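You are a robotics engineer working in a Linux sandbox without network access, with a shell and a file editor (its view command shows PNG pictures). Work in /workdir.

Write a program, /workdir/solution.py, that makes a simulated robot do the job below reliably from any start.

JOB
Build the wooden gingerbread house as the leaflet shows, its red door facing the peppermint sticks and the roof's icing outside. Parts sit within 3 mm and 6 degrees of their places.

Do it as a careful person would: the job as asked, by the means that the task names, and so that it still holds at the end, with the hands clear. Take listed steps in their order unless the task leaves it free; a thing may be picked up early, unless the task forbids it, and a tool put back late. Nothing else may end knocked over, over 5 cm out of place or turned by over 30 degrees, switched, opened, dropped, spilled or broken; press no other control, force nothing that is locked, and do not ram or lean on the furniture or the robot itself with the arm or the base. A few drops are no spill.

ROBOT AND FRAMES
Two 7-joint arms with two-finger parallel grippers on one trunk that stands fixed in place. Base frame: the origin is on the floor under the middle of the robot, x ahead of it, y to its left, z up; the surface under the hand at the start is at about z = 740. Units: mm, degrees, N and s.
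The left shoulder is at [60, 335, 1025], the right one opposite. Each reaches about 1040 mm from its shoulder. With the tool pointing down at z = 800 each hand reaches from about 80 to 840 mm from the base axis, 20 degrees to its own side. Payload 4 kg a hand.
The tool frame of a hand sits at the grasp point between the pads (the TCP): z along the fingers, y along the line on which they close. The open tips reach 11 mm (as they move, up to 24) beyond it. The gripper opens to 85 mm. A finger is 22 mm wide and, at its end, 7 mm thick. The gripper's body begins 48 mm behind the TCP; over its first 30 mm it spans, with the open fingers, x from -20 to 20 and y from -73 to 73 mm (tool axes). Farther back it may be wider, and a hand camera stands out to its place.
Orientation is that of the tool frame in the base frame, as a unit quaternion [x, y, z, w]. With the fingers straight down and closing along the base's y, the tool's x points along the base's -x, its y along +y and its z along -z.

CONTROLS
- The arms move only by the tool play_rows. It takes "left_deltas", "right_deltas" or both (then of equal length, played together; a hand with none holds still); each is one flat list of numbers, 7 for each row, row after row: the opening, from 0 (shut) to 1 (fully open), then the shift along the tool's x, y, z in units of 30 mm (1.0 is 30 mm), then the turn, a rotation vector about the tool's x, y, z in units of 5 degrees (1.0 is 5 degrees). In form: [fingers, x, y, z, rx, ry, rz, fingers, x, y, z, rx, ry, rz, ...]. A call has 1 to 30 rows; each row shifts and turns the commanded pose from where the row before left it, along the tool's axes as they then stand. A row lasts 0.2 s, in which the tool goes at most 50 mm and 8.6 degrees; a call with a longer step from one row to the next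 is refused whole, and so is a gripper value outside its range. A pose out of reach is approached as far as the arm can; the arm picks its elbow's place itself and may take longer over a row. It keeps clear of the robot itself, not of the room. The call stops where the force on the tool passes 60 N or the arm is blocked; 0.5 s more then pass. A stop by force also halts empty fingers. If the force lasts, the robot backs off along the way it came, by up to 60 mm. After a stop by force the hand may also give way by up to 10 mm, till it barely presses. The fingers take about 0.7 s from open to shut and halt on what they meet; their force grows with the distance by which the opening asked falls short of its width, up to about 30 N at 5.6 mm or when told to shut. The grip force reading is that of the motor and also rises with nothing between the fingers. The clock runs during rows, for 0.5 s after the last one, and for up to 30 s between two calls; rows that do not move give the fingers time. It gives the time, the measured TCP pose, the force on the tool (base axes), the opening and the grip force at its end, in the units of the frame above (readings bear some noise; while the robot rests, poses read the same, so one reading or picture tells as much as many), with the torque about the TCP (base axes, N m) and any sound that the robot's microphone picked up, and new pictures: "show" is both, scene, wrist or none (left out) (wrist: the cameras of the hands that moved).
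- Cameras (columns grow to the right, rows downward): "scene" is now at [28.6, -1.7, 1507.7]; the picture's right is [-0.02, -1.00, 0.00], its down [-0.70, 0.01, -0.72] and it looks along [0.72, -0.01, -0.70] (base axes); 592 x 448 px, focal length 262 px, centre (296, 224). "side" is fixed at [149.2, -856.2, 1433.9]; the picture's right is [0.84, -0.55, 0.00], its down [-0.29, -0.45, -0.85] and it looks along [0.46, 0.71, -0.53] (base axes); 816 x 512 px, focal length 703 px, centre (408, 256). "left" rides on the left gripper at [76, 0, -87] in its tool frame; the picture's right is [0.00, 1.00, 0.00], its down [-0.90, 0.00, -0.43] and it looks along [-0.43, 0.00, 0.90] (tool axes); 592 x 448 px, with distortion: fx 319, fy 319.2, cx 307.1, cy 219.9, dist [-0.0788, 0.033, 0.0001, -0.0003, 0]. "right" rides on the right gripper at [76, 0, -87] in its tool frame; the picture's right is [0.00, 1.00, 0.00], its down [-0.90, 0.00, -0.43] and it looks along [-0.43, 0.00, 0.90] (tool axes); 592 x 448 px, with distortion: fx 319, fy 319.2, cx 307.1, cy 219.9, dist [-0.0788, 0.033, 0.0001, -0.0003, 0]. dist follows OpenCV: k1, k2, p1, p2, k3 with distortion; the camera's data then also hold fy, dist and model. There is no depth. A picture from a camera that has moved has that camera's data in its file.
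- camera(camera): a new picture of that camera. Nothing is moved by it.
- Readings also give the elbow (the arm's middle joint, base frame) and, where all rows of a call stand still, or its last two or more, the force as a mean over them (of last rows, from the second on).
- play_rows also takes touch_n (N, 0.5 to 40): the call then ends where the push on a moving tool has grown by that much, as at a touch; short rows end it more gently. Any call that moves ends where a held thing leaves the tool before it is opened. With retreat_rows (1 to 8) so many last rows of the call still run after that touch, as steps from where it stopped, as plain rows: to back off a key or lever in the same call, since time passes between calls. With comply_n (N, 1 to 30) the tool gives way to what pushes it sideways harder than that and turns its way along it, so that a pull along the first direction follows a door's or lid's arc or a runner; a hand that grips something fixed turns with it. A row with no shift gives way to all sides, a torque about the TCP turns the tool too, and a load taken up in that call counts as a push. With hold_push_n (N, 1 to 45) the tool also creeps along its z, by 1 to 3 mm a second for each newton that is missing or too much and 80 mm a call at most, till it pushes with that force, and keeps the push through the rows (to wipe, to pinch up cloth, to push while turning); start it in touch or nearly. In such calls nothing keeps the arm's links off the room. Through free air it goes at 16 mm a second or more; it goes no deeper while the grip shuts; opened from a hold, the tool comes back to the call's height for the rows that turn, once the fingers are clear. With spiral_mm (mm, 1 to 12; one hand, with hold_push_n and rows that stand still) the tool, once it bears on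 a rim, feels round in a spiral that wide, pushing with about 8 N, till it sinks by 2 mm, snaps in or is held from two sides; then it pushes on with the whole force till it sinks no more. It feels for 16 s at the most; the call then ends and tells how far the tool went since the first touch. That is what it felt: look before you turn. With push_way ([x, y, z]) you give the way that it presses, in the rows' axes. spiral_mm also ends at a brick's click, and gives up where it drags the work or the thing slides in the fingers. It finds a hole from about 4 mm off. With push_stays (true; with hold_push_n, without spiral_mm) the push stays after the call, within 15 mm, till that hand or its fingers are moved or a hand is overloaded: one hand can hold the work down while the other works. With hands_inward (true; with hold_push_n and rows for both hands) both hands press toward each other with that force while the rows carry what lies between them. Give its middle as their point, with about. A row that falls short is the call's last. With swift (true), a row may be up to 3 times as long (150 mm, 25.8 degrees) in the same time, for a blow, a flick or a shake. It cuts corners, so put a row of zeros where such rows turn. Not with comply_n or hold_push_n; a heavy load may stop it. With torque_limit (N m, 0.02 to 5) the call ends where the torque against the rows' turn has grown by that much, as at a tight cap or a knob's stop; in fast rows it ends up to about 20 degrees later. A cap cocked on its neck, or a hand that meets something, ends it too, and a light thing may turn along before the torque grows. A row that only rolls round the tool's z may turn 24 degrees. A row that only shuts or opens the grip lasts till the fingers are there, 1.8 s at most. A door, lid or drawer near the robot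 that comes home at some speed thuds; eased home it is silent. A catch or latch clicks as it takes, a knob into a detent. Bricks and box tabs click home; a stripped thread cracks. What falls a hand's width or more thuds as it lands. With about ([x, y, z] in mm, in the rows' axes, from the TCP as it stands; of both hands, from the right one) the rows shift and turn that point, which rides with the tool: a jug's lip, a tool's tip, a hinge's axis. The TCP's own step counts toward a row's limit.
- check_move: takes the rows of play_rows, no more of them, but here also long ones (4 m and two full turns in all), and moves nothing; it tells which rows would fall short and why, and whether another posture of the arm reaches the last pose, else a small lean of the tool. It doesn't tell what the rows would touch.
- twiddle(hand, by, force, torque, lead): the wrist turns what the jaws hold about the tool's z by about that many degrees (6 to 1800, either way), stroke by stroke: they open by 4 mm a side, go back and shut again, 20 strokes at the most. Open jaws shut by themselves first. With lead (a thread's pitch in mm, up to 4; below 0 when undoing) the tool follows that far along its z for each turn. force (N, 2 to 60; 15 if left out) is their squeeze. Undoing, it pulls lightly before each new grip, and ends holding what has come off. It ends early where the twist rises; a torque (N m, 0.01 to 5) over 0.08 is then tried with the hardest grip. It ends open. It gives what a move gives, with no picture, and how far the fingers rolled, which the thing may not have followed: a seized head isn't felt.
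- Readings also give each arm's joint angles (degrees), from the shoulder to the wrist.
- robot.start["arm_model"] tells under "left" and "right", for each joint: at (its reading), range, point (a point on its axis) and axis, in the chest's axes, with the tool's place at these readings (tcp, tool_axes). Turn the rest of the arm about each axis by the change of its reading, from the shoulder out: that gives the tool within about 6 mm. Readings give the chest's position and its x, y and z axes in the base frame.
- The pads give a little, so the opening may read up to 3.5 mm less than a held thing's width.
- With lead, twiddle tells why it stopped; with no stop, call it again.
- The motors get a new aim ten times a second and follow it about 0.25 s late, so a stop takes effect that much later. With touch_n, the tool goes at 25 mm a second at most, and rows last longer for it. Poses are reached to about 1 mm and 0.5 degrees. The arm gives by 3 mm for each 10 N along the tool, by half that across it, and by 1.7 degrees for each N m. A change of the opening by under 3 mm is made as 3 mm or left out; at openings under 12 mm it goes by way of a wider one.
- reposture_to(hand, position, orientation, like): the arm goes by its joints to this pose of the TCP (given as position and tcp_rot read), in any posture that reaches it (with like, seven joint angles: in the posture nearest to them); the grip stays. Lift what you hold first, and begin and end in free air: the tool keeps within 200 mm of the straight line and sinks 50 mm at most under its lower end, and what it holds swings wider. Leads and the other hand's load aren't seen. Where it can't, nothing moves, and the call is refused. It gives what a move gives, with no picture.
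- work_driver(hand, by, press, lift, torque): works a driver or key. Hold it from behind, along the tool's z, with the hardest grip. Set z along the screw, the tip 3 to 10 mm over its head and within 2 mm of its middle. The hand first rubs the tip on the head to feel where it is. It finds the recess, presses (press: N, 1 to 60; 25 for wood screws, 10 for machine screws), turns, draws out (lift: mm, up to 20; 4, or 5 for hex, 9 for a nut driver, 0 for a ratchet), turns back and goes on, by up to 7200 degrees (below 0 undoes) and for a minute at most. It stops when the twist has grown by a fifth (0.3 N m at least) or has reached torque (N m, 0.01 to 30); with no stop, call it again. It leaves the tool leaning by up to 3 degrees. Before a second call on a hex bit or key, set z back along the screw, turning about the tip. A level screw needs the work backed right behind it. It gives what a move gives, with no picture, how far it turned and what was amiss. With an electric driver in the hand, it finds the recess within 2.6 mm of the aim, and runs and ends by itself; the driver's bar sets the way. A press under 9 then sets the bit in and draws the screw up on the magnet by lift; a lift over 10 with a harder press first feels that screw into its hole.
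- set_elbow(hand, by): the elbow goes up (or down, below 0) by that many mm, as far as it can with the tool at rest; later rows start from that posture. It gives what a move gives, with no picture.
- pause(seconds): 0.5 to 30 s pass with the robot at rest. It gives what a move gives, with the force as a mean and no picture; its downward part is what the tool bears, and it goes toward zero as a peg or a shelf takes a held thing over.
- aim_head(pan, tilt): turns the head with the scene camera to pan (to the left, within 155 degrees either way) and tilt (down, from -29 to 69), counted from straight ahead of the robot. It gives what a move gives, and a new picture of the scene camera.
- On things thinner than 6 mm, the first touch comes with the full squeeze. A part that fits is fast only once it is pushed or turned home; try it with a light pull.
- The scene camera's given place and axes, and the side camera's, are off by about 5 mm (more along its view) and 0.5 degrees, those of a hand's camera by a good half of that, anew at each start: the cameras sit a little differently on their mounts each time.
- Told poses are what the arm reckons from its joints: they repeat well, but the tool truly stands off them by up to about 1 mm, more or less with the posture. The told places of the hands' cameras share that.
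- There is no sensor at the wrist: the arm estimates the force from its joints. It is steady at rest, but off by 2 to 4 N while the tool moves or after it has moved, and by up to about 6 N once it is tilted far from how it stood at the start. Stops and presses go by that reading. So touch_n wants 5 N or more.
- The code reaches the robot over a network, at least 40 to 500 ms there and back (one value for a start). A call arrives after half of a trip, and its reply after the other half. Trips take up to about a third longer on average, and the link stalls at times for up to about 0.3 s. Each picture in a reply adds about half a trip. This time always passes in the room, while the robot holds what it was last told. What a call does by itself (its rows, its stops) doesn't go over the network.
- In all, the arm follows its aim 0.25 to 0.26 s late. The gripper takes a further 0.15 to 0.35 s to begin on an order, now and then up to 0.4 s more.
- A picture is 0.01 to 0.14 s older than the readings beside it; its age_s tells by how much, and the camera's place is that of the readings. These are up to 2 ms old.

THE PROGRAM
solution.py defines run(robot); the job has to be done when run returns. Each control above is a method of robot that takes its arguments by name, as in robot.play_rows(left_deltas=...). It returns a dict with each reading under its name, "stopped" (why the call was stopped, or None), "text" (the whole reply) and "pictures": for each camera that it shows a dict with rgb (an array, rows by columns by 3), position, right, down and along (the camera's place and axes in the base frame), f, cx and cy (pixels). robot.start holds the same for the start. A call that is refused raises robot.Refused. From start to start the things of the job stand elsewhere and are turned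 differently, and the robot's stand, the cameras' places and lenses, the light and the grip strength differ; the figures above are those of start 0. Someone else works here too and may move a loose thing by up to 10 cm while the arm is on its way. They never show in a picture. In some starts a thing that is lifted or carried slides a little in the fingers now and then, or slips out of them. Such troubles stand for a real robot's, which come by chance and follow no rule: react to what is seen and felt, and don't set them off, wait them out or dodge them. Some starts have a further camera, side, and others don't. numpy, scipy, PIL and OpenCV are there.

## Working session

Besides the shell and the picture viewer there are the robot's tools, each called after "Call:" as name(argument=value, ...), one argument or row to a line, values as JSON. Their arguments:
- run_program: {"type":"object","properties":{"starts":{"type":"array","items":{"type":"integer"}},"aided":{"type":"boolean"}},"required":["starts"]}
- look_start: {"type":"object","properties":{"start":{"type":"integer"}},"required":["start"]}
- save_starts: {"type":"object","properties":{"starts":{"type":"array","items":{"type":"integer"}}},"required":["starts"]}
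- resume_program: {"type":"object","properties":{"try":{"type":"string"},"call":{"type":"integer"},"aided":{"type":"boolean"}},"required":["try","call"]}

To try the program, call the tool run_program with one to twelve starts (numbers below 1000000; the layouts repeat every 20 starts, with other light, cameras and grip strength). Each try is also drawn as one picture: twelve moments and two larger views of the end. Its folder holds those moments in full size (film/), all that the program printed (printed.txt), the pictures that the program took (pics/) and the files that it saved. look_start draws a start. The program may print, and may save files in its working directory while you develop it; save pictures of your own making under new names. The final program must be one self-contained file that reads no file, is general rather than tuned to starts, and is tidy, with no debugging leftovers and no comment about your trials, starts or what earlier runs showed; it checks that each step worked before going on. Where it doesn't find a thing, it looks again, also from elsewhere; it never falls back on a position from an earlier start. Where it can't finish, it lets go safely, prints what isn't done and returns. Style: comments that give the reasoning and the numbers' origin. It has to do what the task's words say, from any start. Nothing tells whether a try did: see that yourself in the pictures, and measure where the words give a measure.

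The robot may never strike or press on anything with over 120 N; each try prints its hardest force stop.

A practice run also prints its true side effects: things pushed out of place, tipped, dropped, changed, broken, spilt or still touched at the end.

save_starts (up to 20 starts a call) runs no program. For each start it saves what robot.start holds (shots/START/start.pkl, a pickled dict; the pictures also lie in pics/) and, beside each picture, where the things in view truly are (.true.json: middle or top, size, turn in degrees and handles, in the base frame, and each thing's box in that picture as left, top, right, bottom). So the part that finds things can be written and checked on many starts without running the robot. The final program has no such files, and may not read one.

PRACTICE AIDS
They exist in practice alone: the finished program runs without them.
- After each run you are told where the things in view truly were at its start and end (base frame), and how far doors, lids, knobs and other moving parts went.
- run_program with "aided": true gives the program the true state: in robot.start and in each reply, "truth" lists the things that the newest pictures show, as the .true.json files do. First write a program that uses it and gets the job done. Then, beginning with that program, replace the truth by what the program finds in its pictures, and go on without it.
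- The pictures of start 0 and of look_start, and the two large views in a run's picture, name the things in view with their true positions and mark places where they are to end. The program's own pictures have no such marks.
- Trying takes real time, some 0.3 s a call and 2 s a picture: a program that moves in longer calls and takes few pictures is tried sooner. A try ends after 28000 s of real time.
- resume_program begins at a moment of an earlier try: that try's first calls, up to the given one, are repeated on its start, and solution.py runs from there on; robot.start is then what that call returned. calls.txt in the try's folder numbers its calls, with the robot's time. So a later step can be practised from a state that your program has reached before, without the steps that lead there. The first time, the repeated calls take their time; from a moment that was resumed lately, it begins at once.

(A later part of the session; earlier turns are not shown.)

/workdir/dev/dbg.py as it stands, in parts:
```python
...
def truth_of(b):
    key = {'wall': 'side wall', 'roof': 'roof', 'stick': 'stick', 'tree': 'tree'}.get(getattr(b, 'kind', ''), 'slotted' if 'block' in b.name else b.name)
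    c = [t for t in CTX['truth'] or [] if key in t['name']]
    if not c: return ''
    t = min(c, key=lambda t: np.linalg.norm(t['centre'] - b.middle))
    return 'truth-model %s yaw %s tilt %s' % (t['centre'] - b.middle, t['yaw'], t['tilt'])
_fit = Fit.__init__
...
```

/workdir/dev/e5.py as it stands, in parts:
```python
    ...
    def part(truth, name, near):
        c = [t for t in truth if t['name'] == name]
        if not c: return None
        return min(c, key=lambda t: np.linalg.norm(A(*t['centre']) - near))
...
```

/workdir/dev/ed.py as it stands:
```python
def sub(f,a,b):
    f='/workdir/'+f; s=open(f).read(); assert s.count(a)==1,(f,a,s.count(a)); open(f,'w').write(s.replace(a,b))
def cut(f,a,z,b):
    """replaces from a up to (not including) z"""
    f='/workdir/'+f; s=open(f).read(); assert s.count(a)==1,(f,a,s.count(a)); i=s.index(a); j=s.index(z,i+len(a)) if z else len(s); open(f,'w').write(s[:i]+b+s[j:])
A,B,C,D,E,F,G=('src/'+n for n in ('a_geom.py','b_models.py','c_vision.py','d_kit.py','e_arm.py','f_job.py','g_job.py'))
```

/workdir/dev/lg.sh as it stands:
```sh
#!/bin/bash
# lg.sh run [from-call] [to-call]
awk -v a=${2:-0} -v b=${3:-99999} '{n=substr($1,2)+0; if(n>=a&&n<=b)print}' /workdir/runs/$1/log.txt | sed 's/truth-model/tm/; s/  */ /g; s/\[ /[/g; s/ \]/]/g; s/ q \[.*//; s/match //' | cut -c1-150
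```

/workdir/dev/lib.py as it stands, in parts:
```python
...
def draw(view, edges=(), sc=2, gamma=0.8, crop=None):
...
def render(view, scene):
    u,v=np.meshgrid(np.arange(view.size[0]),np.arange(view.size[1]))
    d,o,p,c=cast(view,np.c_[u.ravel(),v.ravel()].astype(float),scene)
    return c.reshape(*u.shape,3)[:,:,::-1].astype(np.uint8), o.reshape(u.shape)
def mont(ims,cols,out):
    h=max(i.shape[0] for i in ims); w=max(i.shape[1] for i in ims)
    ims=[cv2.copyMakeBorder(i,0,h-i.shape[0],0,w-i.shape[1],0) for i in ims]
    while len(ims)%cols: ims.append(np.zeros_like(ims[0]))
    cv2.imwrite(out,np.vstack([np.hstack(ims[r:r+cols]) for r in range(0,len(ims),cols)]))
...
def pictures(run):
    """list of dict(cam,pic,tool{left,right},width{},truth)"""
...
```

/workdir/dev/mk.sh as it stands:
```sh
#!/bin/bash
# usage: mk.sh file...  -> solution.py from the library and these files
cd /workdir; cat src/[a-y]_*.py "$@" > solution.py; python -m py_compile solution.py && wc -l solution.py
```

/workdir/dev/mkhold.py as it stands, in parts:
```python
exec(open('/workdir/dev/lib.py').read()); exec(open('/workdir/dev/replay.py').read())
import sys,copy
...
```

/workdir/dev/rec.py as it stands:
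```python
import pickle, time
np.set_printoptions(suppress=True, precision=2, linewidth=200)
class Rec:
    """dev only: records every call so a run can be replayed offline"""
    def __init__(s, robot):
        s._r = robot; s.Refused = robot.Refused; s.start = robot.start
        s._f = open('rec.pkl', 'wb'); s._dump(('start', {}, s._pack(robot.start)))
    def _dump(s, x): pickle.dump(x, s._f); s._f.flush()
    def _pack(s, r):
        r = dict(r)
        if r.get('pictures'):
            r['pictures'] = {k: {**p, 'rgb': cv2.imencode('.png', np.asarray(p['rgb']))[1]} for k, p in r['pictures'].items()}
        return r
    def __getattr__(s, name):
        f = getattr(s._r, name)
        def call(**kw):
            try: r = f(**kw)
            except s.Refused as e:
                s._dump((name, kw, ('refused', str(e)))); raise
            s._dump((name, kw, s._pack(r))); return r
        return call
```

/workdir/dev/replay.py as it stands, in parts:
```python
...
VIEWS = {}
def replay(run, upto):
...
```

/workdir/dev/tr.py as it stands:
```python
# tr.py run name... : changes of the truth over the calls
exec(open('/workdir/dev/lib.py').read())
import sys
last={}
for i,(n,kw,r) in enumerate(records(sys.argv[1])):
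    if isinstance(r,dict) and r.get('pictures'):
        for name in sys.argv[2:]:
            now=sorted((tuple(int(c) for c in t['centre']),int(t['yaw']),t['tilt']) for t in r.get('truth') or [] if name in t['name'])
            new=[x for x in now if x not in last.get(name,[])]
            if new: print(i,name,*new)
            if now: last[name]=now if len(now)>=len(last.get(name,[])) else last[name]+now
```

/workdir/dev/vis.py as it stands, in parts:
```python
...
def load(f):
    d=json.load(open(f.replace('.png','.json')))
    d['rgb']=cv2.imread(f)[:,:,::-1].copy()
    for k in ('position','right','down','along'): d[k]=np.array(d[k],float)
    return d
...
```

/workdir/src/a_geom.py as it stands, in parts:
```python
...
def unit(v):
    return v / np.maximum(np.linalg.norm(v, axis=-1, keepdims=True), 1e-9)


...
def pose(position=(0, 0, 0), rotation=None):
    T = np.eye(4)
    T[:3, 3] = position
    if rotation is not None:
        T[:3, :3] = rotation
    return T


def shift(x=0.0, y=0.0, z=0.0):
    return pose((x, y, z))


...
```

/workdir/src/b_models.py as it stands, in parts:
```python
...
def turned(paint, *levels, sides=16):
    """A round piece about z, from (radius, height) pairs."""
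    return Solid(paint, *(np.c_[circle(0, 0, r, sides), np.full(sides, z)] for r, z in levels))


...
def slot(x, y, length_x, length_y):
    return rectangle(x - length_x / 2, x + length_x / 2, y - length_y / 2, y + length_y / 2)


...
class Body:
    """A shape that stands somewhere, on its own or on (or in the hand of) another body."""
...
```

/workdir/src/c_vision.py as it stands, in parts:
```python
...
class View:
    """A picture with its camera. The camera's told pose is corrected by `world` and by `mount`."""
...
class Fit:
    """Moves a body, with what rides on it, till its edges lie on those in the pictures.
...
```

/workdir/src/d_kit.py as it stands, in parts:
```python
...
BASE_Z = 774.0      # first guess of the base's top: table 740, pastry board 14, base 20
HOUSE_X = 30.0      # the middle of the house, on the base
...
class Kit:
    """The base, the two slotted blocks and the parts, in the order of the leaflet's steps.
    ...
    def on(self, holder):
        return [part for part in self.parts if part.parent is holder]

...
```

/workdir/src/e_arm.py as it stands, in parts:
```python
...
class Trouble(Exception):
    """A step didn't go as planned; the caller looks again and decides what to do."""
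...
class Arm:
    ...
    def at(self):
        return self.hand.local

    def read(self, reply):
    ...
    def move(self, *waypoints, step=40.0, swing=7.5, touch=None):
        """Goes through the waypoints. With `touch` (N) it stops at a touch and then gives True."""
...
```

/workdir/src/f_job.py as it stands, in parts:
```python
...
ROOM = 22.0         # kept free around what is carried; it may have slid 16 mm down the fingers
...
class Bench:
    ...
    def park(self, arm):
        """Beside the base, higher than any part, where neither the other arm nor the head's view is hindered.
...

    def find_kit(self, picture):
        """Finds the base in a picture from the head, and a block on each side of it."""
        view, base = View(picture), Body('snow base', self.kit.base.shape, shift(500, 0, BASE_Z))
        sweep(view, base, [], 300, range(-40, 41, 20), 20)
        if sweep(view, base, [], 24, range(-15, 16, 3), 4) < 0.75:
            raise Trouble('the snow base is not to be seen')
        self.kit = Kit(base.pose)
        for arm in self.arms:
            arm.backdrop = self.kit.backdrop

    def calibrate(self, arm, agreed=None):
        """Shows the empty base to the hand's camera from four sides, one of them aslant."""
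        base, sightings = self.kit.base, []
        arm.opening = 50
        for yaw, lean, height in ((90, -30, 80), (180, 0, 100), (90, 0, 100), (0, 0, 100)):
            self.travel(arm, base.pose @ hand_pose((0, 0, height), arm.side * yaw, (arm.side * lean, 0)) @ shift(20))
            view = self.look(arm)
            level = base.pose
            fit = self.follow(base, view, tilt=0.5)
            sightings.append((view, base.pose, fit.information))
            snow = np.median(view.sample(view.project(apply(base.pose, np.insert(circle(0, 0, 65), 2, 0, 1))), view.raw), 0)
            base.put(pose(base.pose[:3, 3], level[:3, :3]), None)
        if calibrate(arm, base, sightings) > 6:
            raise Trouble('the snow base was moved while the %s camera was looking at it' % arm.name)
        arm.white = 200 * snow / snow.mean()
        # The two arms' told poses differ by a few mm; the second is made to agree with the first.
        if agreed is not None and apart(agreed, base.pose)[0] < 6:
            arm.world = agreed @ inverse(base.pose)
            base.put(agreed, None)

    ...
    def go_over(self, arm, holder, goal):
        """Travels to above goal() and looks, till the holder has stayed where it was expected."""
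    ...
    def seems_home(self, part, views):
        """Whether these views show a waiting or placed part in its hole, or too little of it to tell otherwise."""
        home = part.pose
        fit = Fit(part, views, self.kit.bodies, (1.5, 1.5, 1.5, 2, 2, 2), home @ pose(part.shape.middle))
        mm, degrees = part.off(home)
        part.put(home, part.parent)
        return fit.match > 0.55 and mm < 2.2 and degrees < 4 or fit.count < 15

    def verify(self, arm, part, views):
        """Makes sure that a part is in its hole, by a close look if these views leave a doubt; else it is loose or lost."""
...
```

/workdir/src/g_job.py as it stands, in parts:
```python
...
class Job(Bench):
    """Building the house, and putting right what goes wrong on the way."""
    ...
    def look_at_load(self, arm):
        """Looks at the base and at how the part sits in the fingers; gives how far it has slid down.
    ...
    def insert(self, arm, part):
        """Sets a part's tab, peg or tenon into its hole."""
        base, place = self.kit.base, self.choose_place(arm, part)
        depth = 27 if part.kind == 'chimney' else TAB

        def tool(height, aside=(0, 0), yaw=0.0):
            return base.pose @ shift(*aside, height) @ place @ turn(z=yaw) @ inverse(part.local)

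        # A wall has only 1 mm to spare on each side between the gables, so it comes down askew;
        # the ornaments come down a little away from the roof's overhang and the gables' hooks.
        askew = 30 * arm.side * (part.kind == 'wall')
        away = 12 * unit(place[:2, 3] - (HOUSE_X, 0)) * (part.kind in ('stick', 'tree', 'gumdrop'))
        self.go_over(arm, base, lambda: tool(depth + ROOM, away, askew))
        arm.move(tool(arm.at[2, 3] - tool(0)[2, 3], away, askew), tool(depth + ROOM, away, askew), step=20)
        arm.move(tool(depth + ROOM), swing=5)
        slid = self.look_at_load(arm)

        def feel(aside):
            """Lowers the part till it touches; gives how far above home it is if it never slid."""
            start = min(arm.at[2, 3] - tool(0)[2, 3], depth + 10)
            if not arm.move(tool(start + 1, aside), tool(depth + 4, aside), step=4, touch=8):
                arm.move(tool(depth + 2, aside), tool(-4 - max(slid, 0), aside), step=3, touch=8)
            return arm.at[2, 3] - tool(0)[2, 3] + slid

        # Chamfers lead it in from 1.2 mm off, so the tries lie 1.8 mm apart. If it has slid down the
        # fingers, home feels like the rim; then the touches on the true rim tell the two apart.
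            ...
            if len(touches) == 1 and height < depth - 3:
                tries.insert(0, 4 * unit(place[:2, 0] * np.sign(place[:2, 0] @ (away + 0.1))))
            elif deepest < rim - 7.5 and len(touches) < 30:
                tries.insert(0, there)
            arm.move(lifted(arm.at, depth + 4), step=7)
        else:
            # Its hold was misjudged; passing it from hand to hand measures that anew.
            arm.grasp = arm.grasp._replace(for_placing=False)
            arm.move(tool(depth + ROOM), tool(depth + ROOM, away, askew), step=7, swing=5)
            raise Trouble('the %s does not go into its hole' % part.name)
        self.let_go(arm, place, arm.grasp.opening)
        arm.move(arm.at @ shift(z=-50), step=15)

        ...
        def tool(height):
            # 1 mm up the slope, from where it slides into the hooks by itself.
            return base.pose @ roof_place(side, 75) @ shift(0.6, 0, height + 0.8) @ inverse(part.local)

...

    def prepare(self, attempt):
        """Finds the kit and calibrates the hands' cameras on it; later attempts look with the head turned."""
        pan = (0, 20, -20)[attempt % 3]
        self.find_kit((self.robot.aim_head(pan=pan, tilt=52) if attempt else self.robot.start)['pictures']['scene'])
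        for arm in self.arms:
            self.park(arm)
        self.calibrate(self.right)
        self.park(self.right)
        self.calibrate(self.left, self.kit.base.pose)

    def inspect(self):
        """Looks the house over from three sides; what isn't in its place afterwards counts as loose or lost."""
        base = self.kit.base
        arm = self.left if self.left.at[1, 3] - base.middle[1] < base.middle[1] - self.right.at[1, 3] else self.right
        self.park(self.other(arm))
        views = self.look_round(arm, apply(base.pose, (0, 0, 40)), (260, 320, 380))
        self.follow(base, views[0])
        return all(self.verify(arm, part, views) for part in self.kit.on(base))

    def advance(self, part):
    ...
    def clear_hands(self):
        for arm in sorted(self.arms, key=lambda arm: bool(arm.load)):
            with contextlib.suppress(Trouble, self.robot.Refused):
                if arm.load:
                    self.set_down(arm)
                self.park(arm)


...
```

```bash
cd /workdir; python dev/tr.py 016_start59 base gable "side wall"; dev/lg.sh 016_start59 100 165 | grep -v "  fit \(right\|left\) wall" | cut -c1-125 | head -90
```

```text
0 base ((399, -100, 764), -90, 0)
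0 gable ((462, 150, 825), -90, 0) ((514, 150, 825), -90, 0)
0 side wall ((364, 150, 799), -90, 0) ((414, 150, 799), -90, 0)
53 gable ((475, -101, 861), -90, 0)
57 gable ((474, -99, 862), -90, 0)
63 gable ((474, -100, 827), -90, 0)
76 gable ((383, -101, 861), -90, 0)
80 gable ((383, -100, 862), -90, 0)
86 gable ((383, -100, 827), -90, 0)
99 side wall ((431, -152, 939), -150, 1)
103 side wall ((428, -151, 835), 180, 0)
112 gable ((378, -100, 827), -90, 4)
112 side wall ((429, -150, 801), 180, 0)
141 side wall ((429, -51, 929), -150, 0)
145 side wall ((430, -50, 833), -180, 0)
151 side wall ((429, -50, 801), 180, 0)
183 gable ((382, -100, 827), -90, 0)
[100 185] move left at [428.88 -150.33 866.15] err [0.61 0.39 -0.09] 0.21 w 6.0
[101 187] move left at [428.28 -150.43 866.35] err [0.06 0.08 0.11] 0.28 w 6.0
[101 187] look_at_load left
[103 189] fit right wall 0.81 n 57 [0.31 -0.08 2.83 0. -0.11 -0.17] tm [-0.17 0.04 3.1] yaw 180.0 tilt 0
[103 189] fit right wall 0.84 n 56 [0.16 -0.1 0.89 -0.02 -1.74 -0.15] tm [-0.86 0.06 1.13] yaw 180.0 tilt 0
[103 189] fit right wall 0.82 n 56 [0.12 -0.08 -0.81 0.01 -0.35 -0.17] tm [-0.46 0.05 3.45] yaw 180.0 tilt 0
[103 189] fit right wall 0.82 n 56 [0.02 -0.08 -3.54 -0. 0.34 -0.17] tm [-0.26 0.04 4.73] yaw 180.0 tilt 0
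[103 189] fit right wall 0.67 n 57 [0.03 -0.1 -4.28 0.02 0.53 -0.13] tm [-0.12 0.07 7.98] yaw 180.0 tilt 0
[103 189] fit right wall 0.45 n 51 [0.03 -0.05 -4.62 0.01 0.58 -0.2] tm [-0.05 0.02 11.65] yaw 180.0 tilt 0
[103 189] fit snow base 0.87 n 1076 [-0.25 0.28 -0.16 0.01 -0.01 -0.07] tm [0.56 0.22 -0.] yaw -90.0 tilt 0
[103 189] -> look_at_load 0.8548117290857817
[104 191] move left 8 at [428.11 -149.58 848.7] err [-0.33 0.6 -0.26] 0.50 w 6.0
[105 193] move left 8 TOUCH at [428.91 -150.68 843.3] err [0.46 -0.5 15.2] 0.34 w 6.0
[106 195] move left at [428.71 -150.48 859.2] err [-0.2 0.2 -0.1] 0.00 w 6.0
[107 196] move left 8 at [428.31 -150.48 848.3] err [-0.13 -0.3 -0.66] 0.35 w 6.0
[108 199] move left 8 at [428.61 -150.08 832.4] err [0.16 0.1 4.3] 0.81 w 6.0
[109 201] move left at [428.41 -150.18 832.3] err [-0.2 -0.1 -0.1] 0.11 w 26.0
[110 202] move left at [429.51 -150.08 878.8] err [0.4 -0.1 -3.49] 0.36 w 26.0
[112 204] verify left right wall
[112 204] fit right wall 0.78 n 95 [0.19 -0.31 -0.07 -0.89 0.25 -0.29] tm [0.97 0.46 0.06] yaw 180.0 tilt 0
[112 204] -> verify True
[112 204] pick left wall
[114 209] move left at [364.53 150.2 939.16] err [0.13 0.3 1.27] 0.41 w 26.0
[116 211] fit left block 0.94 n 616 [-0.11 -0.13 0.38 -0. -0. 0.06] tm [-0.26 0.27 -0.04] yaw -90.0 tilt 0
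[116 211] fit left wall 0.54 n 87 [0.12 -0.25 2.37 -0.23 0.1 0.54] tm [-0.39 0.54 -2.41] yaw -90.0 tilt 0
[116 211] verify left left wall
[116 211] fit left wall 0.54 n 87 [0.12 -0.25 2.37 -0.23 0.1 0.54] tm [-0.39 0.54 -2.41] yaw -90.0 tilt 0
[118 216] move left at [362.84 149.73 874.27] err [-0.28 0.02 -0.41] 0.59 w 85.2
[122 223] move left at [363.75 149.05 874.8] err [-0.52 0.49 0.13] 0.38 w 85.2
[126 229] move left at [365.29 149.27 874.73] err [-0.12 -0.44 0.06] 0.16 w 85.2
[128 230] fit left wall 0.70 n 699 [0.08 0.28 -0.24 -0.15 -0.03 -0.28] tm [-0.35 0.01 0.2] yaw -90.0 tilt 0
[128 230] -> verify True
[130 236] move left at [364.2 150.01 924.8] err [-0.08 0.29 -0.13] 0.32 w 26.0
[132 237] fit left block 0.93 n 639 [0.13 0.12 -0.36 -0. 0. -0.02] tm [-0.39 0.15 0.33] yaw -90.0 tilt 0
[132 237] GRASP w 6/26 tip [0. 0. 34.] yaw 90 lean [-0. 0.] placing
[132 237] take left left wall
[133 239] move left at [363.67 150.18 874.3] err [-0.74 0.33 -0.38] 0.59 w 26.0
[134 242] move left 10 at [364.86 149.18 840.7] err [0.46 -0.67 1.02] 0.22 w 26.0
[135 243] move left 10 at [364.16 150.58 829.6] err [-0.24 0.73 -0.08] 0.22 w 26.0
[136 244] move left at [364.26 150.58 829.8] err [0.1 -0. 0.2] 0.00 w 6.0
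[137 246] move left at [365.16 150.58 849.4] err [0.9 -0. -0.4] 0.00 w 6.0
[137 246] insert left left wall
[139 251] move left at [428.36 -50.46 961.08] err [-0.76 -0.54 -0.66] 0.13 w 6.0
[141 253] fit snow base 0.72 n 1045 [0.45 -0.29 0.08 0.01 -0. 0.06] tm [0.11 0.51 -0.08] yaw -90.0 tilt 0
[142 255] move left at [430.15 -50.17 865.78] err [0.62 0.01 -0.25] 0.14 w 6.0
[143 258] move left at [429.65 -49.87 865.78] err [0.03 0.68 -0.24] 0.32 w 6.0
[143 258] look_at_load left
[145 259] fit left wall 0.95 n 58 [0.03 -0.13 1.66 -0. -0.05 -0.13] tm [1.09 0.74 -0.25] yaw -180.0 tilt 0
[145 259] fit left wall 0.92 n 59 [-0.05 -0.12 1.02 -0.01 -0.61 -0.15] tm [0.83 0.73 -0.89] yaw -180.0 tilt 0
[145 259] fit left wall 0.92 n 60 [-0.11 -0.12 -1.41 0.01 0.24 -0.14] tm [1.07 0.74 0.67] yaw -180.0 tilt 0
[145 259] fit left wall 0.80 n 61 [-0.05 -0.12 -2.5 0.01 0.11 -0.13] tm [1.08 0.75 3.58] yaw -180.0 tilt 0
[145 259] fit left wall 0.82 n 55 [-0.05 -0.1 -4.05 0.03 0.32 -0.14] tm [1.21 0.75 6.03] yaw -180.0 tilt 0
[145 259] fit left wall 0.71 n 51 [-0.04 -0.09 -4.55 0.03 0.46 -0.17] tm [1.32 0.75 9.52] yaw -180.0 tilt 0
[145 259] fit snow base 0.57 n 1267 [-0.18 0.05 0.07 0.01 -0. -0.02] tm [0.29 0.46 -0.15] yaw -90.0 tilt 0
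[145 259] fit snow base 0.99 n 259 [-0.07 0.16 0.09 -0. -0. 0.08] tm [0.18 0.35 -0.17] yaw -90.0 tilt 0
[145 259] -> look_at_load 1.664845556254818
[146 262] move left 8 at [429.52 -50.62 849.74] err [0. -0.41 -0.04] 0.37 w 6.0
[147 264] move left 8 TOUCH at [429.52 -49.82 834.04] err [-0.01 0.39 5.92] 0.19 w 6.0
[148 266] move left at [429.52 -49.82 834.04] err [0. 0. 0.] 0.00 w 26.0
[149 268] move left at [430.13 -50.32 884.54] err [0.5 -0.6 0.5] 0.00 w 26.0
[151 269] verify left left wall
[151 269] fit left wall 0.99 n 93 [-0.19 -0.41 0.83 -1.66 -0.16 -0.52] tm [0.64 0.14 -1.02] yaw 180.0 tilt 0
[151 269] -> verify True
[151 269] inspect
[153 272] move left at [314.61 -100.16 941.12] err [-0.23 0.2 0.15] 0.14 w 85.2
[157 279] move left at [399.34 -135.51 960.75] err [0.54 0.37 -1.29] 0.27 w 85.2
[161 286] move left at [482.66 -99.64 940.97] err [-0.09 0.72 -0.] 0.40 w 85.2
[163 287] fit snow base 0.62 n 1431 [0.11 -0.11 -0.1 0. -0. -0.01] tm [0.07 0.46 -0.07] yaw -90.0 tilt 0
[163 287] verify left window gable
[163 287] fit window gable 0.93 n 1106 [0.02 0.09 0.03 -0.06 -0.1 -0.33] tm [0.08 0.34 -0.14] yaw -90.0 tilt 0
[163 287] -> verify True
[163 287] verify left door gable
[163 287] fit door gable 0.90 n 836 [-4.24 -0.1 -0.21 -0.08 -4.5 -0.14] tm [-0.16 0.58 0.15] yaw -90.0 tilt 4
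[165 290] move left at [444.99 -100.95 933.27] err [0.02 -0.47 0.45] 0.31 w 85.2
```

```bash
cd /workdir; for r in 013_start21 013_start27 015_start41; do echo == $r; n=$(grep -n "\] inspect" runs/$r/log.txt | tail -1 | cut -d: -f1); tail -n +$n runs/$r/log.txt | grep -E "fit|best|look_c" | awk '{$1=$1};1' | sed 's/truth-model/tm/; s/match //' | cut -c1-110; done
```

```text
== 013_start21
== 013_start27
== 015_start41
[688 1006] fit snow base 0.87 n 1761 [ 0.12 -0.14 0.21 0.01 -0. 0. ] tm [-0.03 -0.45 0.02] yaw -90.0 tilt 0
[688 1006] fit window gable 0.95 n 352 [ 0.2 -0.48 -0.53 0.01 0.31 -0.6 ] tm [-0.12 0.09 0.43] yaw -91.0 tilt 
[688 1006] fit door gable 0.87 n 417 [-0.21 -0.24 0.04 0.03 -0.23 0.16] tm [-0.21 -0.15 0. ] yaw -90.0 tilt 0
[688 1006] fit right wall 0.00 n 2 [0. 0. 0. 0. 0. 0.] tm [ 0.04 -0.42 0. ] yaw -180.0 tilt 0
[688 1006] fit left wall 1.00 n 42 [-0.46 -0. -0.12 0.03 0.37 -0.12] tm [ 0.04 -0.87 0.05] yaw -180.0 tilt 0
[688 1006] fit right roof panel 0.91 n 799 [-0.52 0.46 -0.03 0.25 -0.18 -0.02] tm [ 0.6 -0.17 -0.46] yaw 0.0 t
[688 1006] fit left roof panel 0.97 n 1363 [ 0.04 0.16 0.38 -0.1 -0.24 -0.05] tm [-0.02 0.11 -0.34] yaw -180.0
[688 1006] fit chimney 0.86 n 338 [-0.57 -0.22 -0.94 0.32 0.84 -0.66] tm [ 0.77 -0.12 0.66] yaw -90.0 tilt 0
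[688 1006] fit left stick 0.79 n 107 [-0.18 -0.34 -0.36 0.37 -0.32 0.36] tm [ 0.22 -0.75 0.68] yaw 157.0 tilt 
[688 1006] fit right stick 0.78 n 114 [-0.22 0.2 -0.05 -0. -0.44 -0.54] tm [0.11 0.29 0.42] yaw 57.0 tilt 0
[688 1006] fit left tree 0.98 n 158 [ 0.19 0.15 0.02 0.06 -0.06 -0.12] tm [-0.15 -0.56 0.3 ] yaw -90.0 tilt 0
[688 1006] fit right tree 0.88 n 132 [-0.24 0.18 0.01 -0.2 -0.21 -0.37] tm [0.28 0.4 0.46] yaw -90.0 tilt 0
[688 1006] fit red gumdrop 1.00 n 81 [-0.68 0.24 0.97 -0.08 0.05 0.23] tm [ 0.65 -0.12 -0.39] yaw -46.0 tilt 0
[688 1006] fit yellow gumdrop 1.00 n 82 [0.01 0.17 0.99 0.13 0.61 0.03] tm [ 0.08 -0.59 -0.34] yaw -28.0 tilt 
[688 1006] fit green gumdrop 1.00 n 74 [ 0.3 -0.33 0.7 0.7 -0.55 -0.31] tm [-0.34 -0.73 0. ] yaw 0.0 tilt 0tail: invalid number of lines: ‘+’
tail: invalid number of lines: ‘+’
```

```bash
cd /workdir; cat > /tmp/e.py <<'EOF'
exec(open('/workdir/dev/ed.py').read())
cut(F,"    def find_kit(self, picture):","    def calibrate",'''    def lay_out(self, where):
        """Sets the model of the kit up round a base at this pose."""
        self.kit = Kit(where)
        for arm in self.arms:
            arm.backdrop = self.kit.backdrop

    def find_base(self, pictures):
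        """Finds the base, to some 20 mm, in the first of these pictures that shows it."""
        for picture in pictures.values():
            view, base = View(picture), Body('snow base', self.kit.base.shape, shift(500, 0, BASE_Z))
            view.hands = [arm.hand for arm in self.arms]
            sweep(view, base, [], 300, range(-40, 41, 20), 20)
            if sweep(view, base, [], 24, range(-15, 16, 3), 4) > 0.8:
                return self.lay_out(base.pose)
        raise Trouble('the snow base is not to be seen')

''')
cut(G,"    def prepare(self, attempt):","    def inspect",'''    def prepare(self, attempt):
        """Finds the kit and calibrates the hands' cameras on it; later attempts look with the head turned."""
        if self.left.backdrop:
            self.clear_hands()
        self.find_base((self.robot.aim_head(pan=(0, 20, -20)[attempt % 3], tilt=52) if attempt else self.robot.start)['pictures'])
        for arm in self.arms:
            self.park(arm)
        self.calibrate(self.right)
        self.lay_out(self.kit.base.pose)
        self.park(self.right)
        self.calibrate(self.left, self.kit.base.pose)

''')
sub(G,"""        return all(self.verify(arm, part, views) for part in self.kit.on(base))
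""","""        # Under the roof a wall can neither be seen well nor get out of its slot.
        roofed = sum(part.kind == 'roof' for part in self.kit.on(base)) == 2
        return all(self.verify(arm, part, views) for part in self.kit.on(base) if not (roofed and part.kind == 'wall'))
""")
sub(F,"or fit.count < 15\n","or fit.count < 12 * len(views)\n")
cut(G,"        # A wall has only 1 mm to spare","        slid = self.look_at_load(arm)\n\n        def feel",'''        # A wall has only 1 mm to spare on each side between the gables, so it comes down askew, and so far
        # inward that its end can't catch on a gable's edge as it is squared. The ornaments come down a little
        # outward, away from the roof's overhang and the gables' hooks.
        askew = 30 * arm.side * (part.kind == 'wall')
        away = unit(place[:2, 3] - (HOUSE_X, 0)) * dict(wall=-16, stick=12, tree=12, gumdrop=12).get(part.kind, 0)
        self.go_over(arm, base, lambda: tool(depth + ROOM, away, askew))
        arm.move(tool(arm.at[2, 3] - tool(0)[2, 3], away, askew), tool(depth + ROOM, away, askew), step=20)
        arm.move(tool(depth + ROOM, away), tool(depth + ROOM), step=10, swing=5)
''')
sub(G,"arm.move(tool(depth + ROOM), tool(depth + ROOM, away, askew), step=7, swing=5)","arm.move(tool(depth + ROOM), tool(depth + ROOM, away), tool(depth + ROOM, away, askew), step=7, swing=5)")
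EOF
python /tmp/e.py; ls shots | tr '\n' ' '; cat > dev/t27.py <<'EOF'
exec(open('/workdir/dev/lib.py').read())
import sys,os
class R: pass
for f in sorted(glob.glob('/workdir/runs/01[356]*'))[int(sys.argv[1])::2]:
    with open(f+'/rec.pkl','rb') as h: r=pickle.load(h)[2]
    for p in r['pictures'].values(): p['rgb']=cv2.imdecode(p['rgb'],-1)
    rb=R(); rb.start=r; t=[t for t in r['truth'] if 'base' in t['name']][0]['centre']; out=[]
    for cam,p in r['pictures'].items():
        j=Job(rb); L=[]
        _s=sweep
        def sw(*a):
            L.append(_s(*a)); return L[-1]
        sweep=sw
        try: j.find_base({cam:p}); out.append('%s %.2f %s'%(cam,L[-1],(j.kit.base.pose[:2,3]-t[:2]).round()))
        except Trouble: out.append('%s %.2f --'%(cam,L[-1]))
        sweep=_s
    print(f[-11:],*out,flush=True)
EOF
export OMP_NUM_THREADS=1 OPENBLAS_NUM_THREADS=1; python dev/t27.py 0 > /tmp/o1 2>&1 & python dev/t27.py 1; wait; cat /tmp/o1
```

```text
0 1 10 11 12 13 14 15 16 17 18 19 2 3 4 5 6 7 8 9 013_start22 scene 0.93 [ 1. -2.] right 0.94 [5. 2.] left 0.95 [ 5. -2.] side 0.76 --
013_start21 scene 0.94 [1. 0.] right 0.95 [-3.  0.] left 0.96 [5. 0.] side 0.93 [-3.  8.]
Traceback (most recent call last):
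  File "/workdir/dev/t27.py", line 7, in <module>
    rb=R(); rb.start=r; t=[t for t in r['truth'] if 'base' in t['name']][0]['centre']; out=[]
                          ~~~~~~~~~~~~~~~~~~~~~~~~~~~~~~~~~~~~~~~~~~~~~~^^^
IndexError: list index out of rangeTraceback (most recent call last):
  File "/workdir/dev/t27.py", line 7, in <module>
    rb=R(); rb.start=r; t=[t for t in r['truth'] if 'base' in t['name']][0]['centre']; out=[]
                          ~~~~~~~~~~~~~~~~~~~~~~~~~~~~~~~~~~~~~~~~~~~~~~^^^
IndexError: list index out of range
```

```bash
cd /workdir; python - <<'EOF'
s=open('dev/t27.py').read()
s=s.replace("'/workdir/runs/01[356]*'","'/workdir/runs/01[56]*'").replace("t=[t for t in r['truth'] if 'base' in t['name']][0]['centre']","t=([t['centre'] for t in r['truth'] if 'base' in t['name']]+[[0,0]])[0]")
open('dev/t27.py','w').write(s)
EOF
export OMP_NUM_THREADS=1 OPENBLAS_NUM_THREADS=1; python dev/t27.py 0 > /tmp/o1 2>&1 & python dev/t27.py 1; wait; cat /tmp/o1
```

```text
015_start41 scene 0.95 [404.   4.] right 0.94 [400.   4.] left 0.92 [404.   4.] side 0.95 [404.   4.]
015_start43 scene 0.93 [452. 108.] right 0.94 [448. 100.] left 0.94 [456. 100.] side 0.94 [444. 100.]
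015_start45 scene 0.93 [-1.  2.] right 0.88 [ 3. 10.] left 0.95 [ 3. -2.] side 0.95 [-5. -6.]
016_start47 scene 0.95 [448.  96.] right 0.95 [448. 108.] left 0.72 -- side 0.93 [456. 108.]
016_start49 scene 0.89 [19.  6.] right 0.95 [-1. -2.] left 0.92 [-1. -2.] side 0.93 [-1.  2.]
016_start51 scene 0.94 [400.  60.] right 0.94 [396.  52.] left 0.93 [404.  48.] side 0.93 [396.  52.]
016_start53 scene 0.93 [404.   0.] right 0.95 [400.   4.] left 0.93 [400.   0.] side 0.94 [400.   4.]
016_start57 scene 0.93 [408.   8.] right 0.96 [396.   0.] left 0.92 [400.  -4.] side 0.92 [400.   0.]
016_start59 scene 0.95 [5. 8.] right 0.45 -- left 0.92 [1. 0.] side 0.92 [-3. -4.]
015_start40 scene 0.94 [504.  12.] right 0.95 [500.   8.] left 0.92 [504.  -4.] side 0.93 [500.   8.]
015_start42 scene 0.93 [404. -40.] right 0.46 -- left 0.92 [396. -52.] side 0.54 --
015_start44 scene 0.93 [404.   4.] right 0.96 [400.   0.] left 0.96 [396.   0.] side 0.93 [404.   0.]
016_start46 scene 0.93 [-1. -6.] right 0.96 [ 3. -2.] left 0.92 [ 3. -6.] side 0.90 [ 3. -6.]
016_start48 scene 0.92 [444.   8.] right 0.95 [448.   0.] left 0.94 [452.   0.] side 0.96 [448.   0.]
016_start50 scene 0.94 [408.   4.] right 0.95 [404.   0.] left 0.95 [404.   4.] side 0.95 [400.   4.]
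016_start52 scene 0.94 [408.   8.] right 0.94 [396.  -4.] left 0.94 [400.   0.] side 0.93 [396.   0.]
016_start54 scene 0.94 [404.  64.] right 0.85 [396.  48.] left 0.93 [400.  48.] side 0.69 --
016_start58 scene 0.94 [-1.  2.] right 0.96 [-1.  2.] left 0.89 [-1. -6.] side 0.92 [-9.  6.]
```

```bash
cd /workdir; dev/mk.sh dev/rec.py dev/dbg.py
```

```text
1983 solution.py
```

Call:
run_program(
  starts=[57,49],
  aided=true,
)

```text
start 57: the program ran to its end; ended at 696 s after 454 calls; force stops 0; side effects: none; picture: runs/017_start57/film.png
truly, at the start (base frame, mm): door gable middle [462.0, 250.0, 825.0], turned -90.0 degrees; window gable middle [514.0, 250.0, 825.0], turned -90.0 degrees; side wall panel middle [414.0, 250.0, 799.0], turned -90.0 degrees; side wall panel middle [364.0, 250.0, 799.0], turned -90.0 degrees; roof panel middle [517.0, -250.0, 801.0], turned -90.0 degrees; roof panel middle [467.0, -250.0, 801.0], turned -90.0 degrees; chimney middle [404.0, -250.0, 792.0], turned -90.0 degrees; fir tree middle [309.0, 290.0, 802.0], turned -90.0 degrees; fir tree middle [309.0, 210.0, 802.0], turned -90.0 degrees; peppermint stick middle [364.0, -195.0, 790.0], turned -90.0 degrees; peppermint stick middle [364.0, -305.0, 790.0], turned -90.0 degrees; red gumdrop middle [309.0, -305.0, 777.0], turned -90.0 degrees; yellow gumdrop middle [309.0, -195.0, 777.0], turned -90.0 degrees; green gumdrop middle [309.0, -250.0, 777.0], turned -90.0 degrees; gingerbread house leaflet middle [701.0, -205.0, 873.0], turned -85.0 degrees; slotted block middle [409.0, -250.0, 763.0], turned -90.0 degrees
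truly, at the end (base frame, mm): door gable middle [382.0, 0.0, 827.0], turned -90.0 degrees; window gable middle [474.0, 0.0, 827.0], turned -90.0 degrees; side wall panel middle [429.0, -50.0, 801.0], turned 180.0 degrees; side wall panel middle [429.0, 50.0, 801.0], turned -180.0 degrees; roof panel middle [429.0, 33.0, 865.0], turned 180.0 degrees; roof panel middle [429.0, -33.0, 865.0], turned 0.0 degrees; chimney middle [429.0, 0.0, 902.0], turned -90.0 degrees; fir tree middle [377.0, -98.0, 804.0], turned -90.0 degrees; fir tree middle [377.0, 98.0, 804.0], turned -90.0 degrees; peppermint stick middle [352.0, 32.0, 792.0], turned 0.0 degrees; peppermint stick middle [352.0, -31.0, 792.0], turned 0.0 degrees; red gumdrop middle [323.0, 80.0, 779.0], turned -45.0 degrees; yellow gumdrop middle [319.0, 0.0, 779.0], turned 0.0 degrees; green gumdrop middle [323.0, -80.0, 779.0], turned 0.0 degrees; slotted block middle [409.0, 250.0, 763.0], turned -90.0 degrees; slotted block middle [409.0, -250.0, 763.0], turned -90.0 degrees
the snow base keeps moving; trying again
The house is built.
time 696 calls 454

start 49: the program ran to its end; ended at 638 s after 436 calls; force stops 0; side effects: none; picture: runs/017_start49/film.png
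truly, at the start (base frame, mm): door gable middle [512.0, 200.0, 825.0], turned -90.0 degrees; window gable middle [564.0, 200.0, 825.0], turned -90.0 degrees; side wall panel middle [464.0, 200.0, 799.0], turned -90.0 degrees; side wall panel middle [414.0, 200.0, 799.0], turned -90.0 degrees; roof panel middle [567.0, -300.0, 801.0], turned -90.0 degrees; roof panel middle [517.0, -300.0, 801.0], turned -90.0 degrees; chimney middle [454.0, -300.0, 792.0], turned -90.0 degrees; fir tree middle [359.0, 240.0, 802.0], turned -90.0 degrees; fir tree middle [359.0, 160.0, 802.0], turned -90.0 degrees; peppermint stick middle [414.0, -245.0, 790.0], turned -90.0 degrees; peppermint stick middle [414.0, -355.0, 790.0], turned -90.0 degrees; red gumdrop middle [359.0, -355.0, 777.0], turned -90.0 degrees; yellow gumdrop middle [359.0, -245.0, 777.0], turned -90.0 degrees; green gumdrop middle [359.0, -300.0, 777.0], turned -90.0 degrees; slotted block middle [459.0, -300.0, 763.0], turned -90.0 degrees; snow base middle [449.0, -50.0, 764.0], turned -90.0 degrees
truly, at the end (base frame, mm): door gable middle [432.0, -50.0, 827.0], turned -90.0 degrees; window gable middle [524.0, -50.0, 827.0], turned -90.0 degrees; side wall panel middle [479.0, -100.0, 801.0], turned 180.0 degrees; side wall panel middle [479.0, 0.0, 801.0], turned -180.0 degrees; roof panel middle [479.0, -17.0, 865.0], turned -180.0 degrees; roof panel middle [479.0, -83.0, 865.0], turned 0.0 degrees; chimney middle [479.0, -50.0, 902.0], turned -90.0 degrees; fir tree middle [427.0, -148.0, 804.0], turned -90.0 degrees; fir tree middle [427.0, 48.0, 804.0], turned -90.0 degrees; peppermint stick middle [402.0, -17.0, 792.0], turned 0.0 degrees; peppermint stick middle [402.0, -82.0, 792.0],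 turned 0.0 degrees; red gumdrop middle [373.0, 30.0, 779.0], turned -45.0 degrees; yellow gumdrop middle [369.0, -49.0, 779.0], turned 0.0 degrees; green gumdrop middle [373.0, -129.0, 779.0], turned 0.0 degrees; slotted block middle [459.0, -300.0, 763.0], turned -90.0 degrees; slotted block middle [459.0, 200.0, 763.0], turned -90.0 degrees
The house is built.
time 638 calls 436
```

```bash
cd /workdir; n=$(grep "TROUBLE" runs/017_start57/log.txt | head -1 | sed 's/\[\([0-9]*\).*/\1/'); dev/lg.sh 017_start57 $((n-22)) $((n+10)) | cut -c1-130
```

```text
[374 569] fit snow base 0.90 n 989 [-0.26 -0.02 0.03 0. -0. -0.07] tm [-0.01 0.11 0.46] yaw -90.0 tilt 0
[376 575] move right at [302.8 0.04 836.84] err [-0.08 0.04 -0.6] 0.35 w 20.8
[378 576] fit snow base 0.58 n 631 [0.22 0.29 0.19 -0. -0. 0.05] tm [-0.23 -0.19 0.26] yaw -90.0 tilt 0
[378 576] fit snow base 0.58 n 631 [0.22 0.29 0.19 -0. -0. 0.05] tm [-0.23 -0.19 0.26] yaw -90.0 tilt 0
[378 576] fit snow base 0.58 n 631 [0.22 0.29 0.19 -0. -0. 0.05] tm [-0.23 -0.19 0.26] yaw -90.0 tilt 0
[378 576] fit snow base 0.56 n 380 [0.12 -0.13 -0.19 -0. -0. 0.01] tm [-0.35 -0.05 0.45] yaw -90.0 tilt 0
[379 580] move right at [303.69 -0.2 1093.72] err [0.9 -0.2 0.18] 0.14 w 20.8
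[381 581] fit snow base 0.91 n 971 [-0.36 -0.09 -0.15 0. -0. -0.] tm [0.35 0.2 0.61] yaw -90.0 tilt 0
[383 587] move right at [302.07 -0.46 837.31] err [-0.44 -0.36 0.02] 0.25 w 20.8
[385 588] fit snow base 0.59 n 632 [0.59 0.57 0.45 -0. -0. 0.1] tm [-0.24 -0.37 0.16] yaw -90.0 tilt 0
[385 588] fit snow base 0.59 n 632 [0.59 0.57 0.45 -0. -0. 0.1] tm [-0.24 -0.37 0.16] yaw -90.0 tilt 0
[385 588] fit snow base 0.59 n 632 [0.59 0.57 0.45 -0. -0. 0.1] tm [-0.24 -0.37 0.16] yaw -90.0 tilt 0
[385 588] fit snow base 0.57 n 378 [0.11 -0.09 -0.22 -0. -0. 0.03] tm [-0.35 -0.28 0.37] yaw -90.0 tilt 0
[386 592] move right at [303.63 -0.12 1092.89] err [1.4 -0.1 -0.5] 0.60 w 20.8
[388 593] fit snow base 0.92 n 994 [0.09 0.2 0.33 0. -0. 0.01] tm [0.26 -0.01 0.28] yaw -90.0 tilt 0
[390 599] move right at [301.43 0.68 837.92] err [-1.18 0.6 0.3] 0.15 w 20.8
[392 600] fit snow base 0.54 n 613 [0.59 0.12 0.14 -0. -0. 0.1] tm [-0.33 -0.12 0.14] yaw -90.0 tilt 0
[392 600] fit snow base 0.54 n 613 [0.59 0.12 0.14 -0. -0. 0.1] tm [-0.33 -0.12 0.14] yaw -90.0 tilt 0
[392 600] fit snow base 0.54 n 613 [0.59 0.12 0.14 -0. -0. 0.1] tm [-0.33 -0.12 0.14] yaw -90.0 tilt 0
[392 600] fit snow base 0.55 n 379 [0.28 -0.2 -0.2 -0. -0. -0.02] tm [-0.62 0.08 0.34] yaw -90.0 tilt 0
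[393 604] move right at [301.85 -0.54 1094.33] err [0.1 -1.1 0.61] 0.43 w 20.8
[395 605] fit snow base 0.91 n 984 [0.21 -0.3 0.03 0. -0. 0.01] tm [0.05 0.3 0.25] yaw -90.0 tilt 0
[395 605] TROUBLE in insert the snow base keeps moving
[395 605] insert right yellow gumdrop
[397 611] move right at [301.98 -0.2 837.44] err [-0.84 0.03 -0.2] 0.42 w 20.8
[399 612] fit snow base 0.58 n 631 [0.1 0.35 -0.04 -0. -0. -0.] tm [-0.06 -0.05 0.29] yaw -90.0 tilt 0
[399 612] fit snow base 0.58 n 631 [0.1 0.35 -0.04 -0. -0. -0.] tm [-0.06 -0.05 0.29] yaw -90.0 tilt 0
[399 612] fit snow base 0.58 n 631 [0.1 0.35 -0.04 -0. -0. -0.] tm [-0.06 -0.05 0.29] yaw -90.0 tilt 0
[399 612] fit snow base 0.58 n 377 [0.23 -0.22 -0.22 -0. -0. -0.09] tm [-0.28 0.17 0.51] yaw -90.0 tilt 0
[400 616] move right at [301.09 -0.24 1093.96] err [-0.6 0.1 0.21] 0.16 w 20.8
[402 617] fit snow base 0.91 n 991 [0. 0.18 -0.16 0. -0. 0.01] tm [0.04 0.12 0.4] yaw -90.0 tilt 0
[404 623] move right at [303.33 1.07 836.85] err [0.51 1.14 -0.64] 0.19 w 20.8
```

View /workdir/runs/017_start49/film.png

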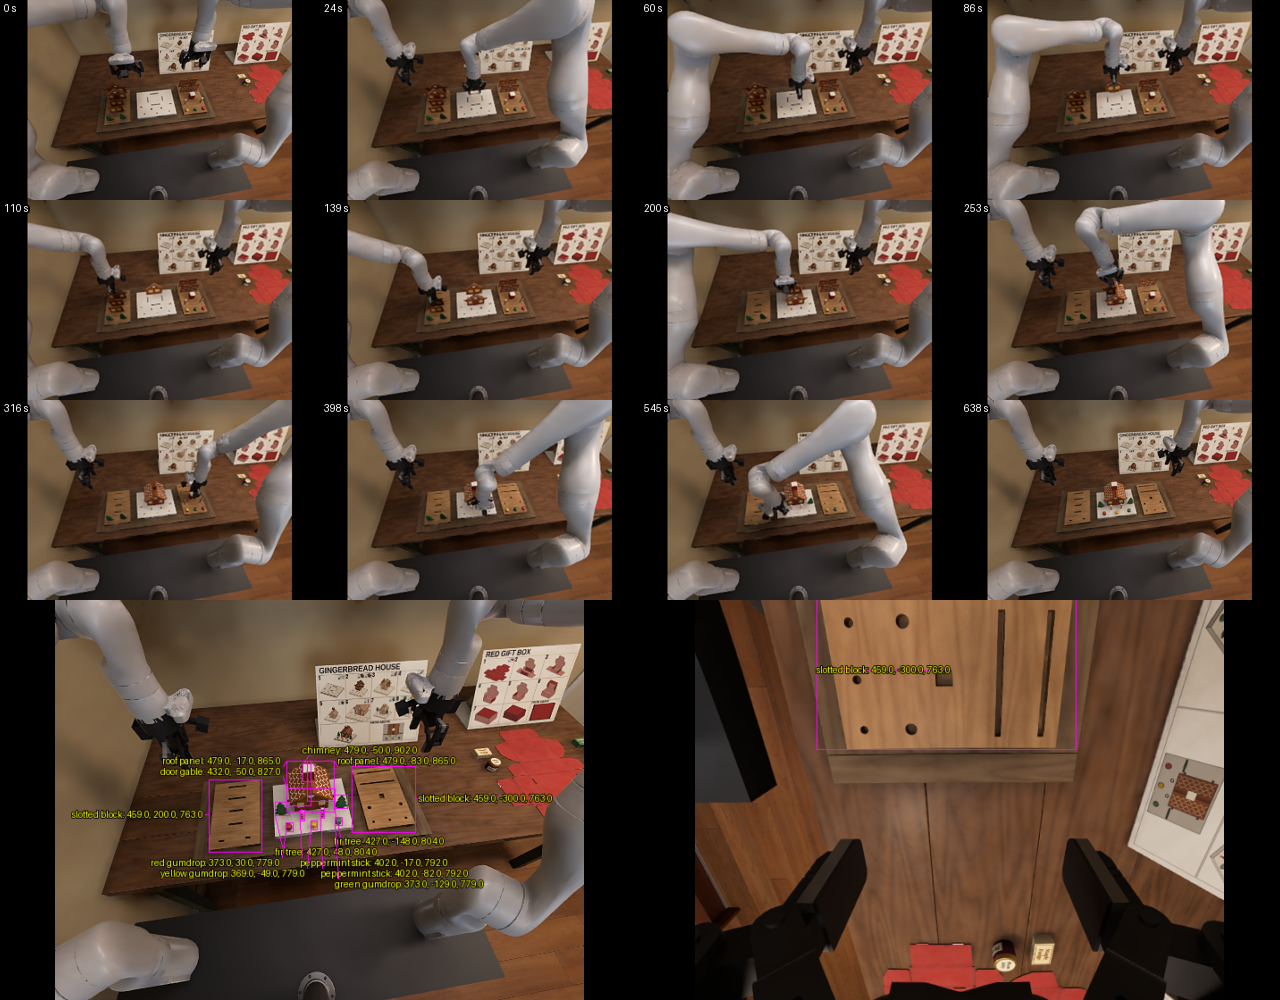

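```bash
cd /workdir; cat > dev/t28.py <<'EOF'
exec(open('/workdir/dev/lib.py').read()); exec(open('/workdir/dev/replay.py').read())
job=replay('017_start57',378); v=VIEWS[378]; base=job.kit.base
f=Fit(base,[v],job.kit.bodies,(4,4,3,.01,.01,2),riders=job.kit.on(base),reaches=(12,6,3)); print(f.match)
mont([draw(v,f.edges),cv2.resize(render(v,job.kit.bodies+v.hands)[0],None,fx=1,fy=1)],2,'/tmp/a.png')
EOF
python dev/t28.py
```

```text
0.5832012678288431
```

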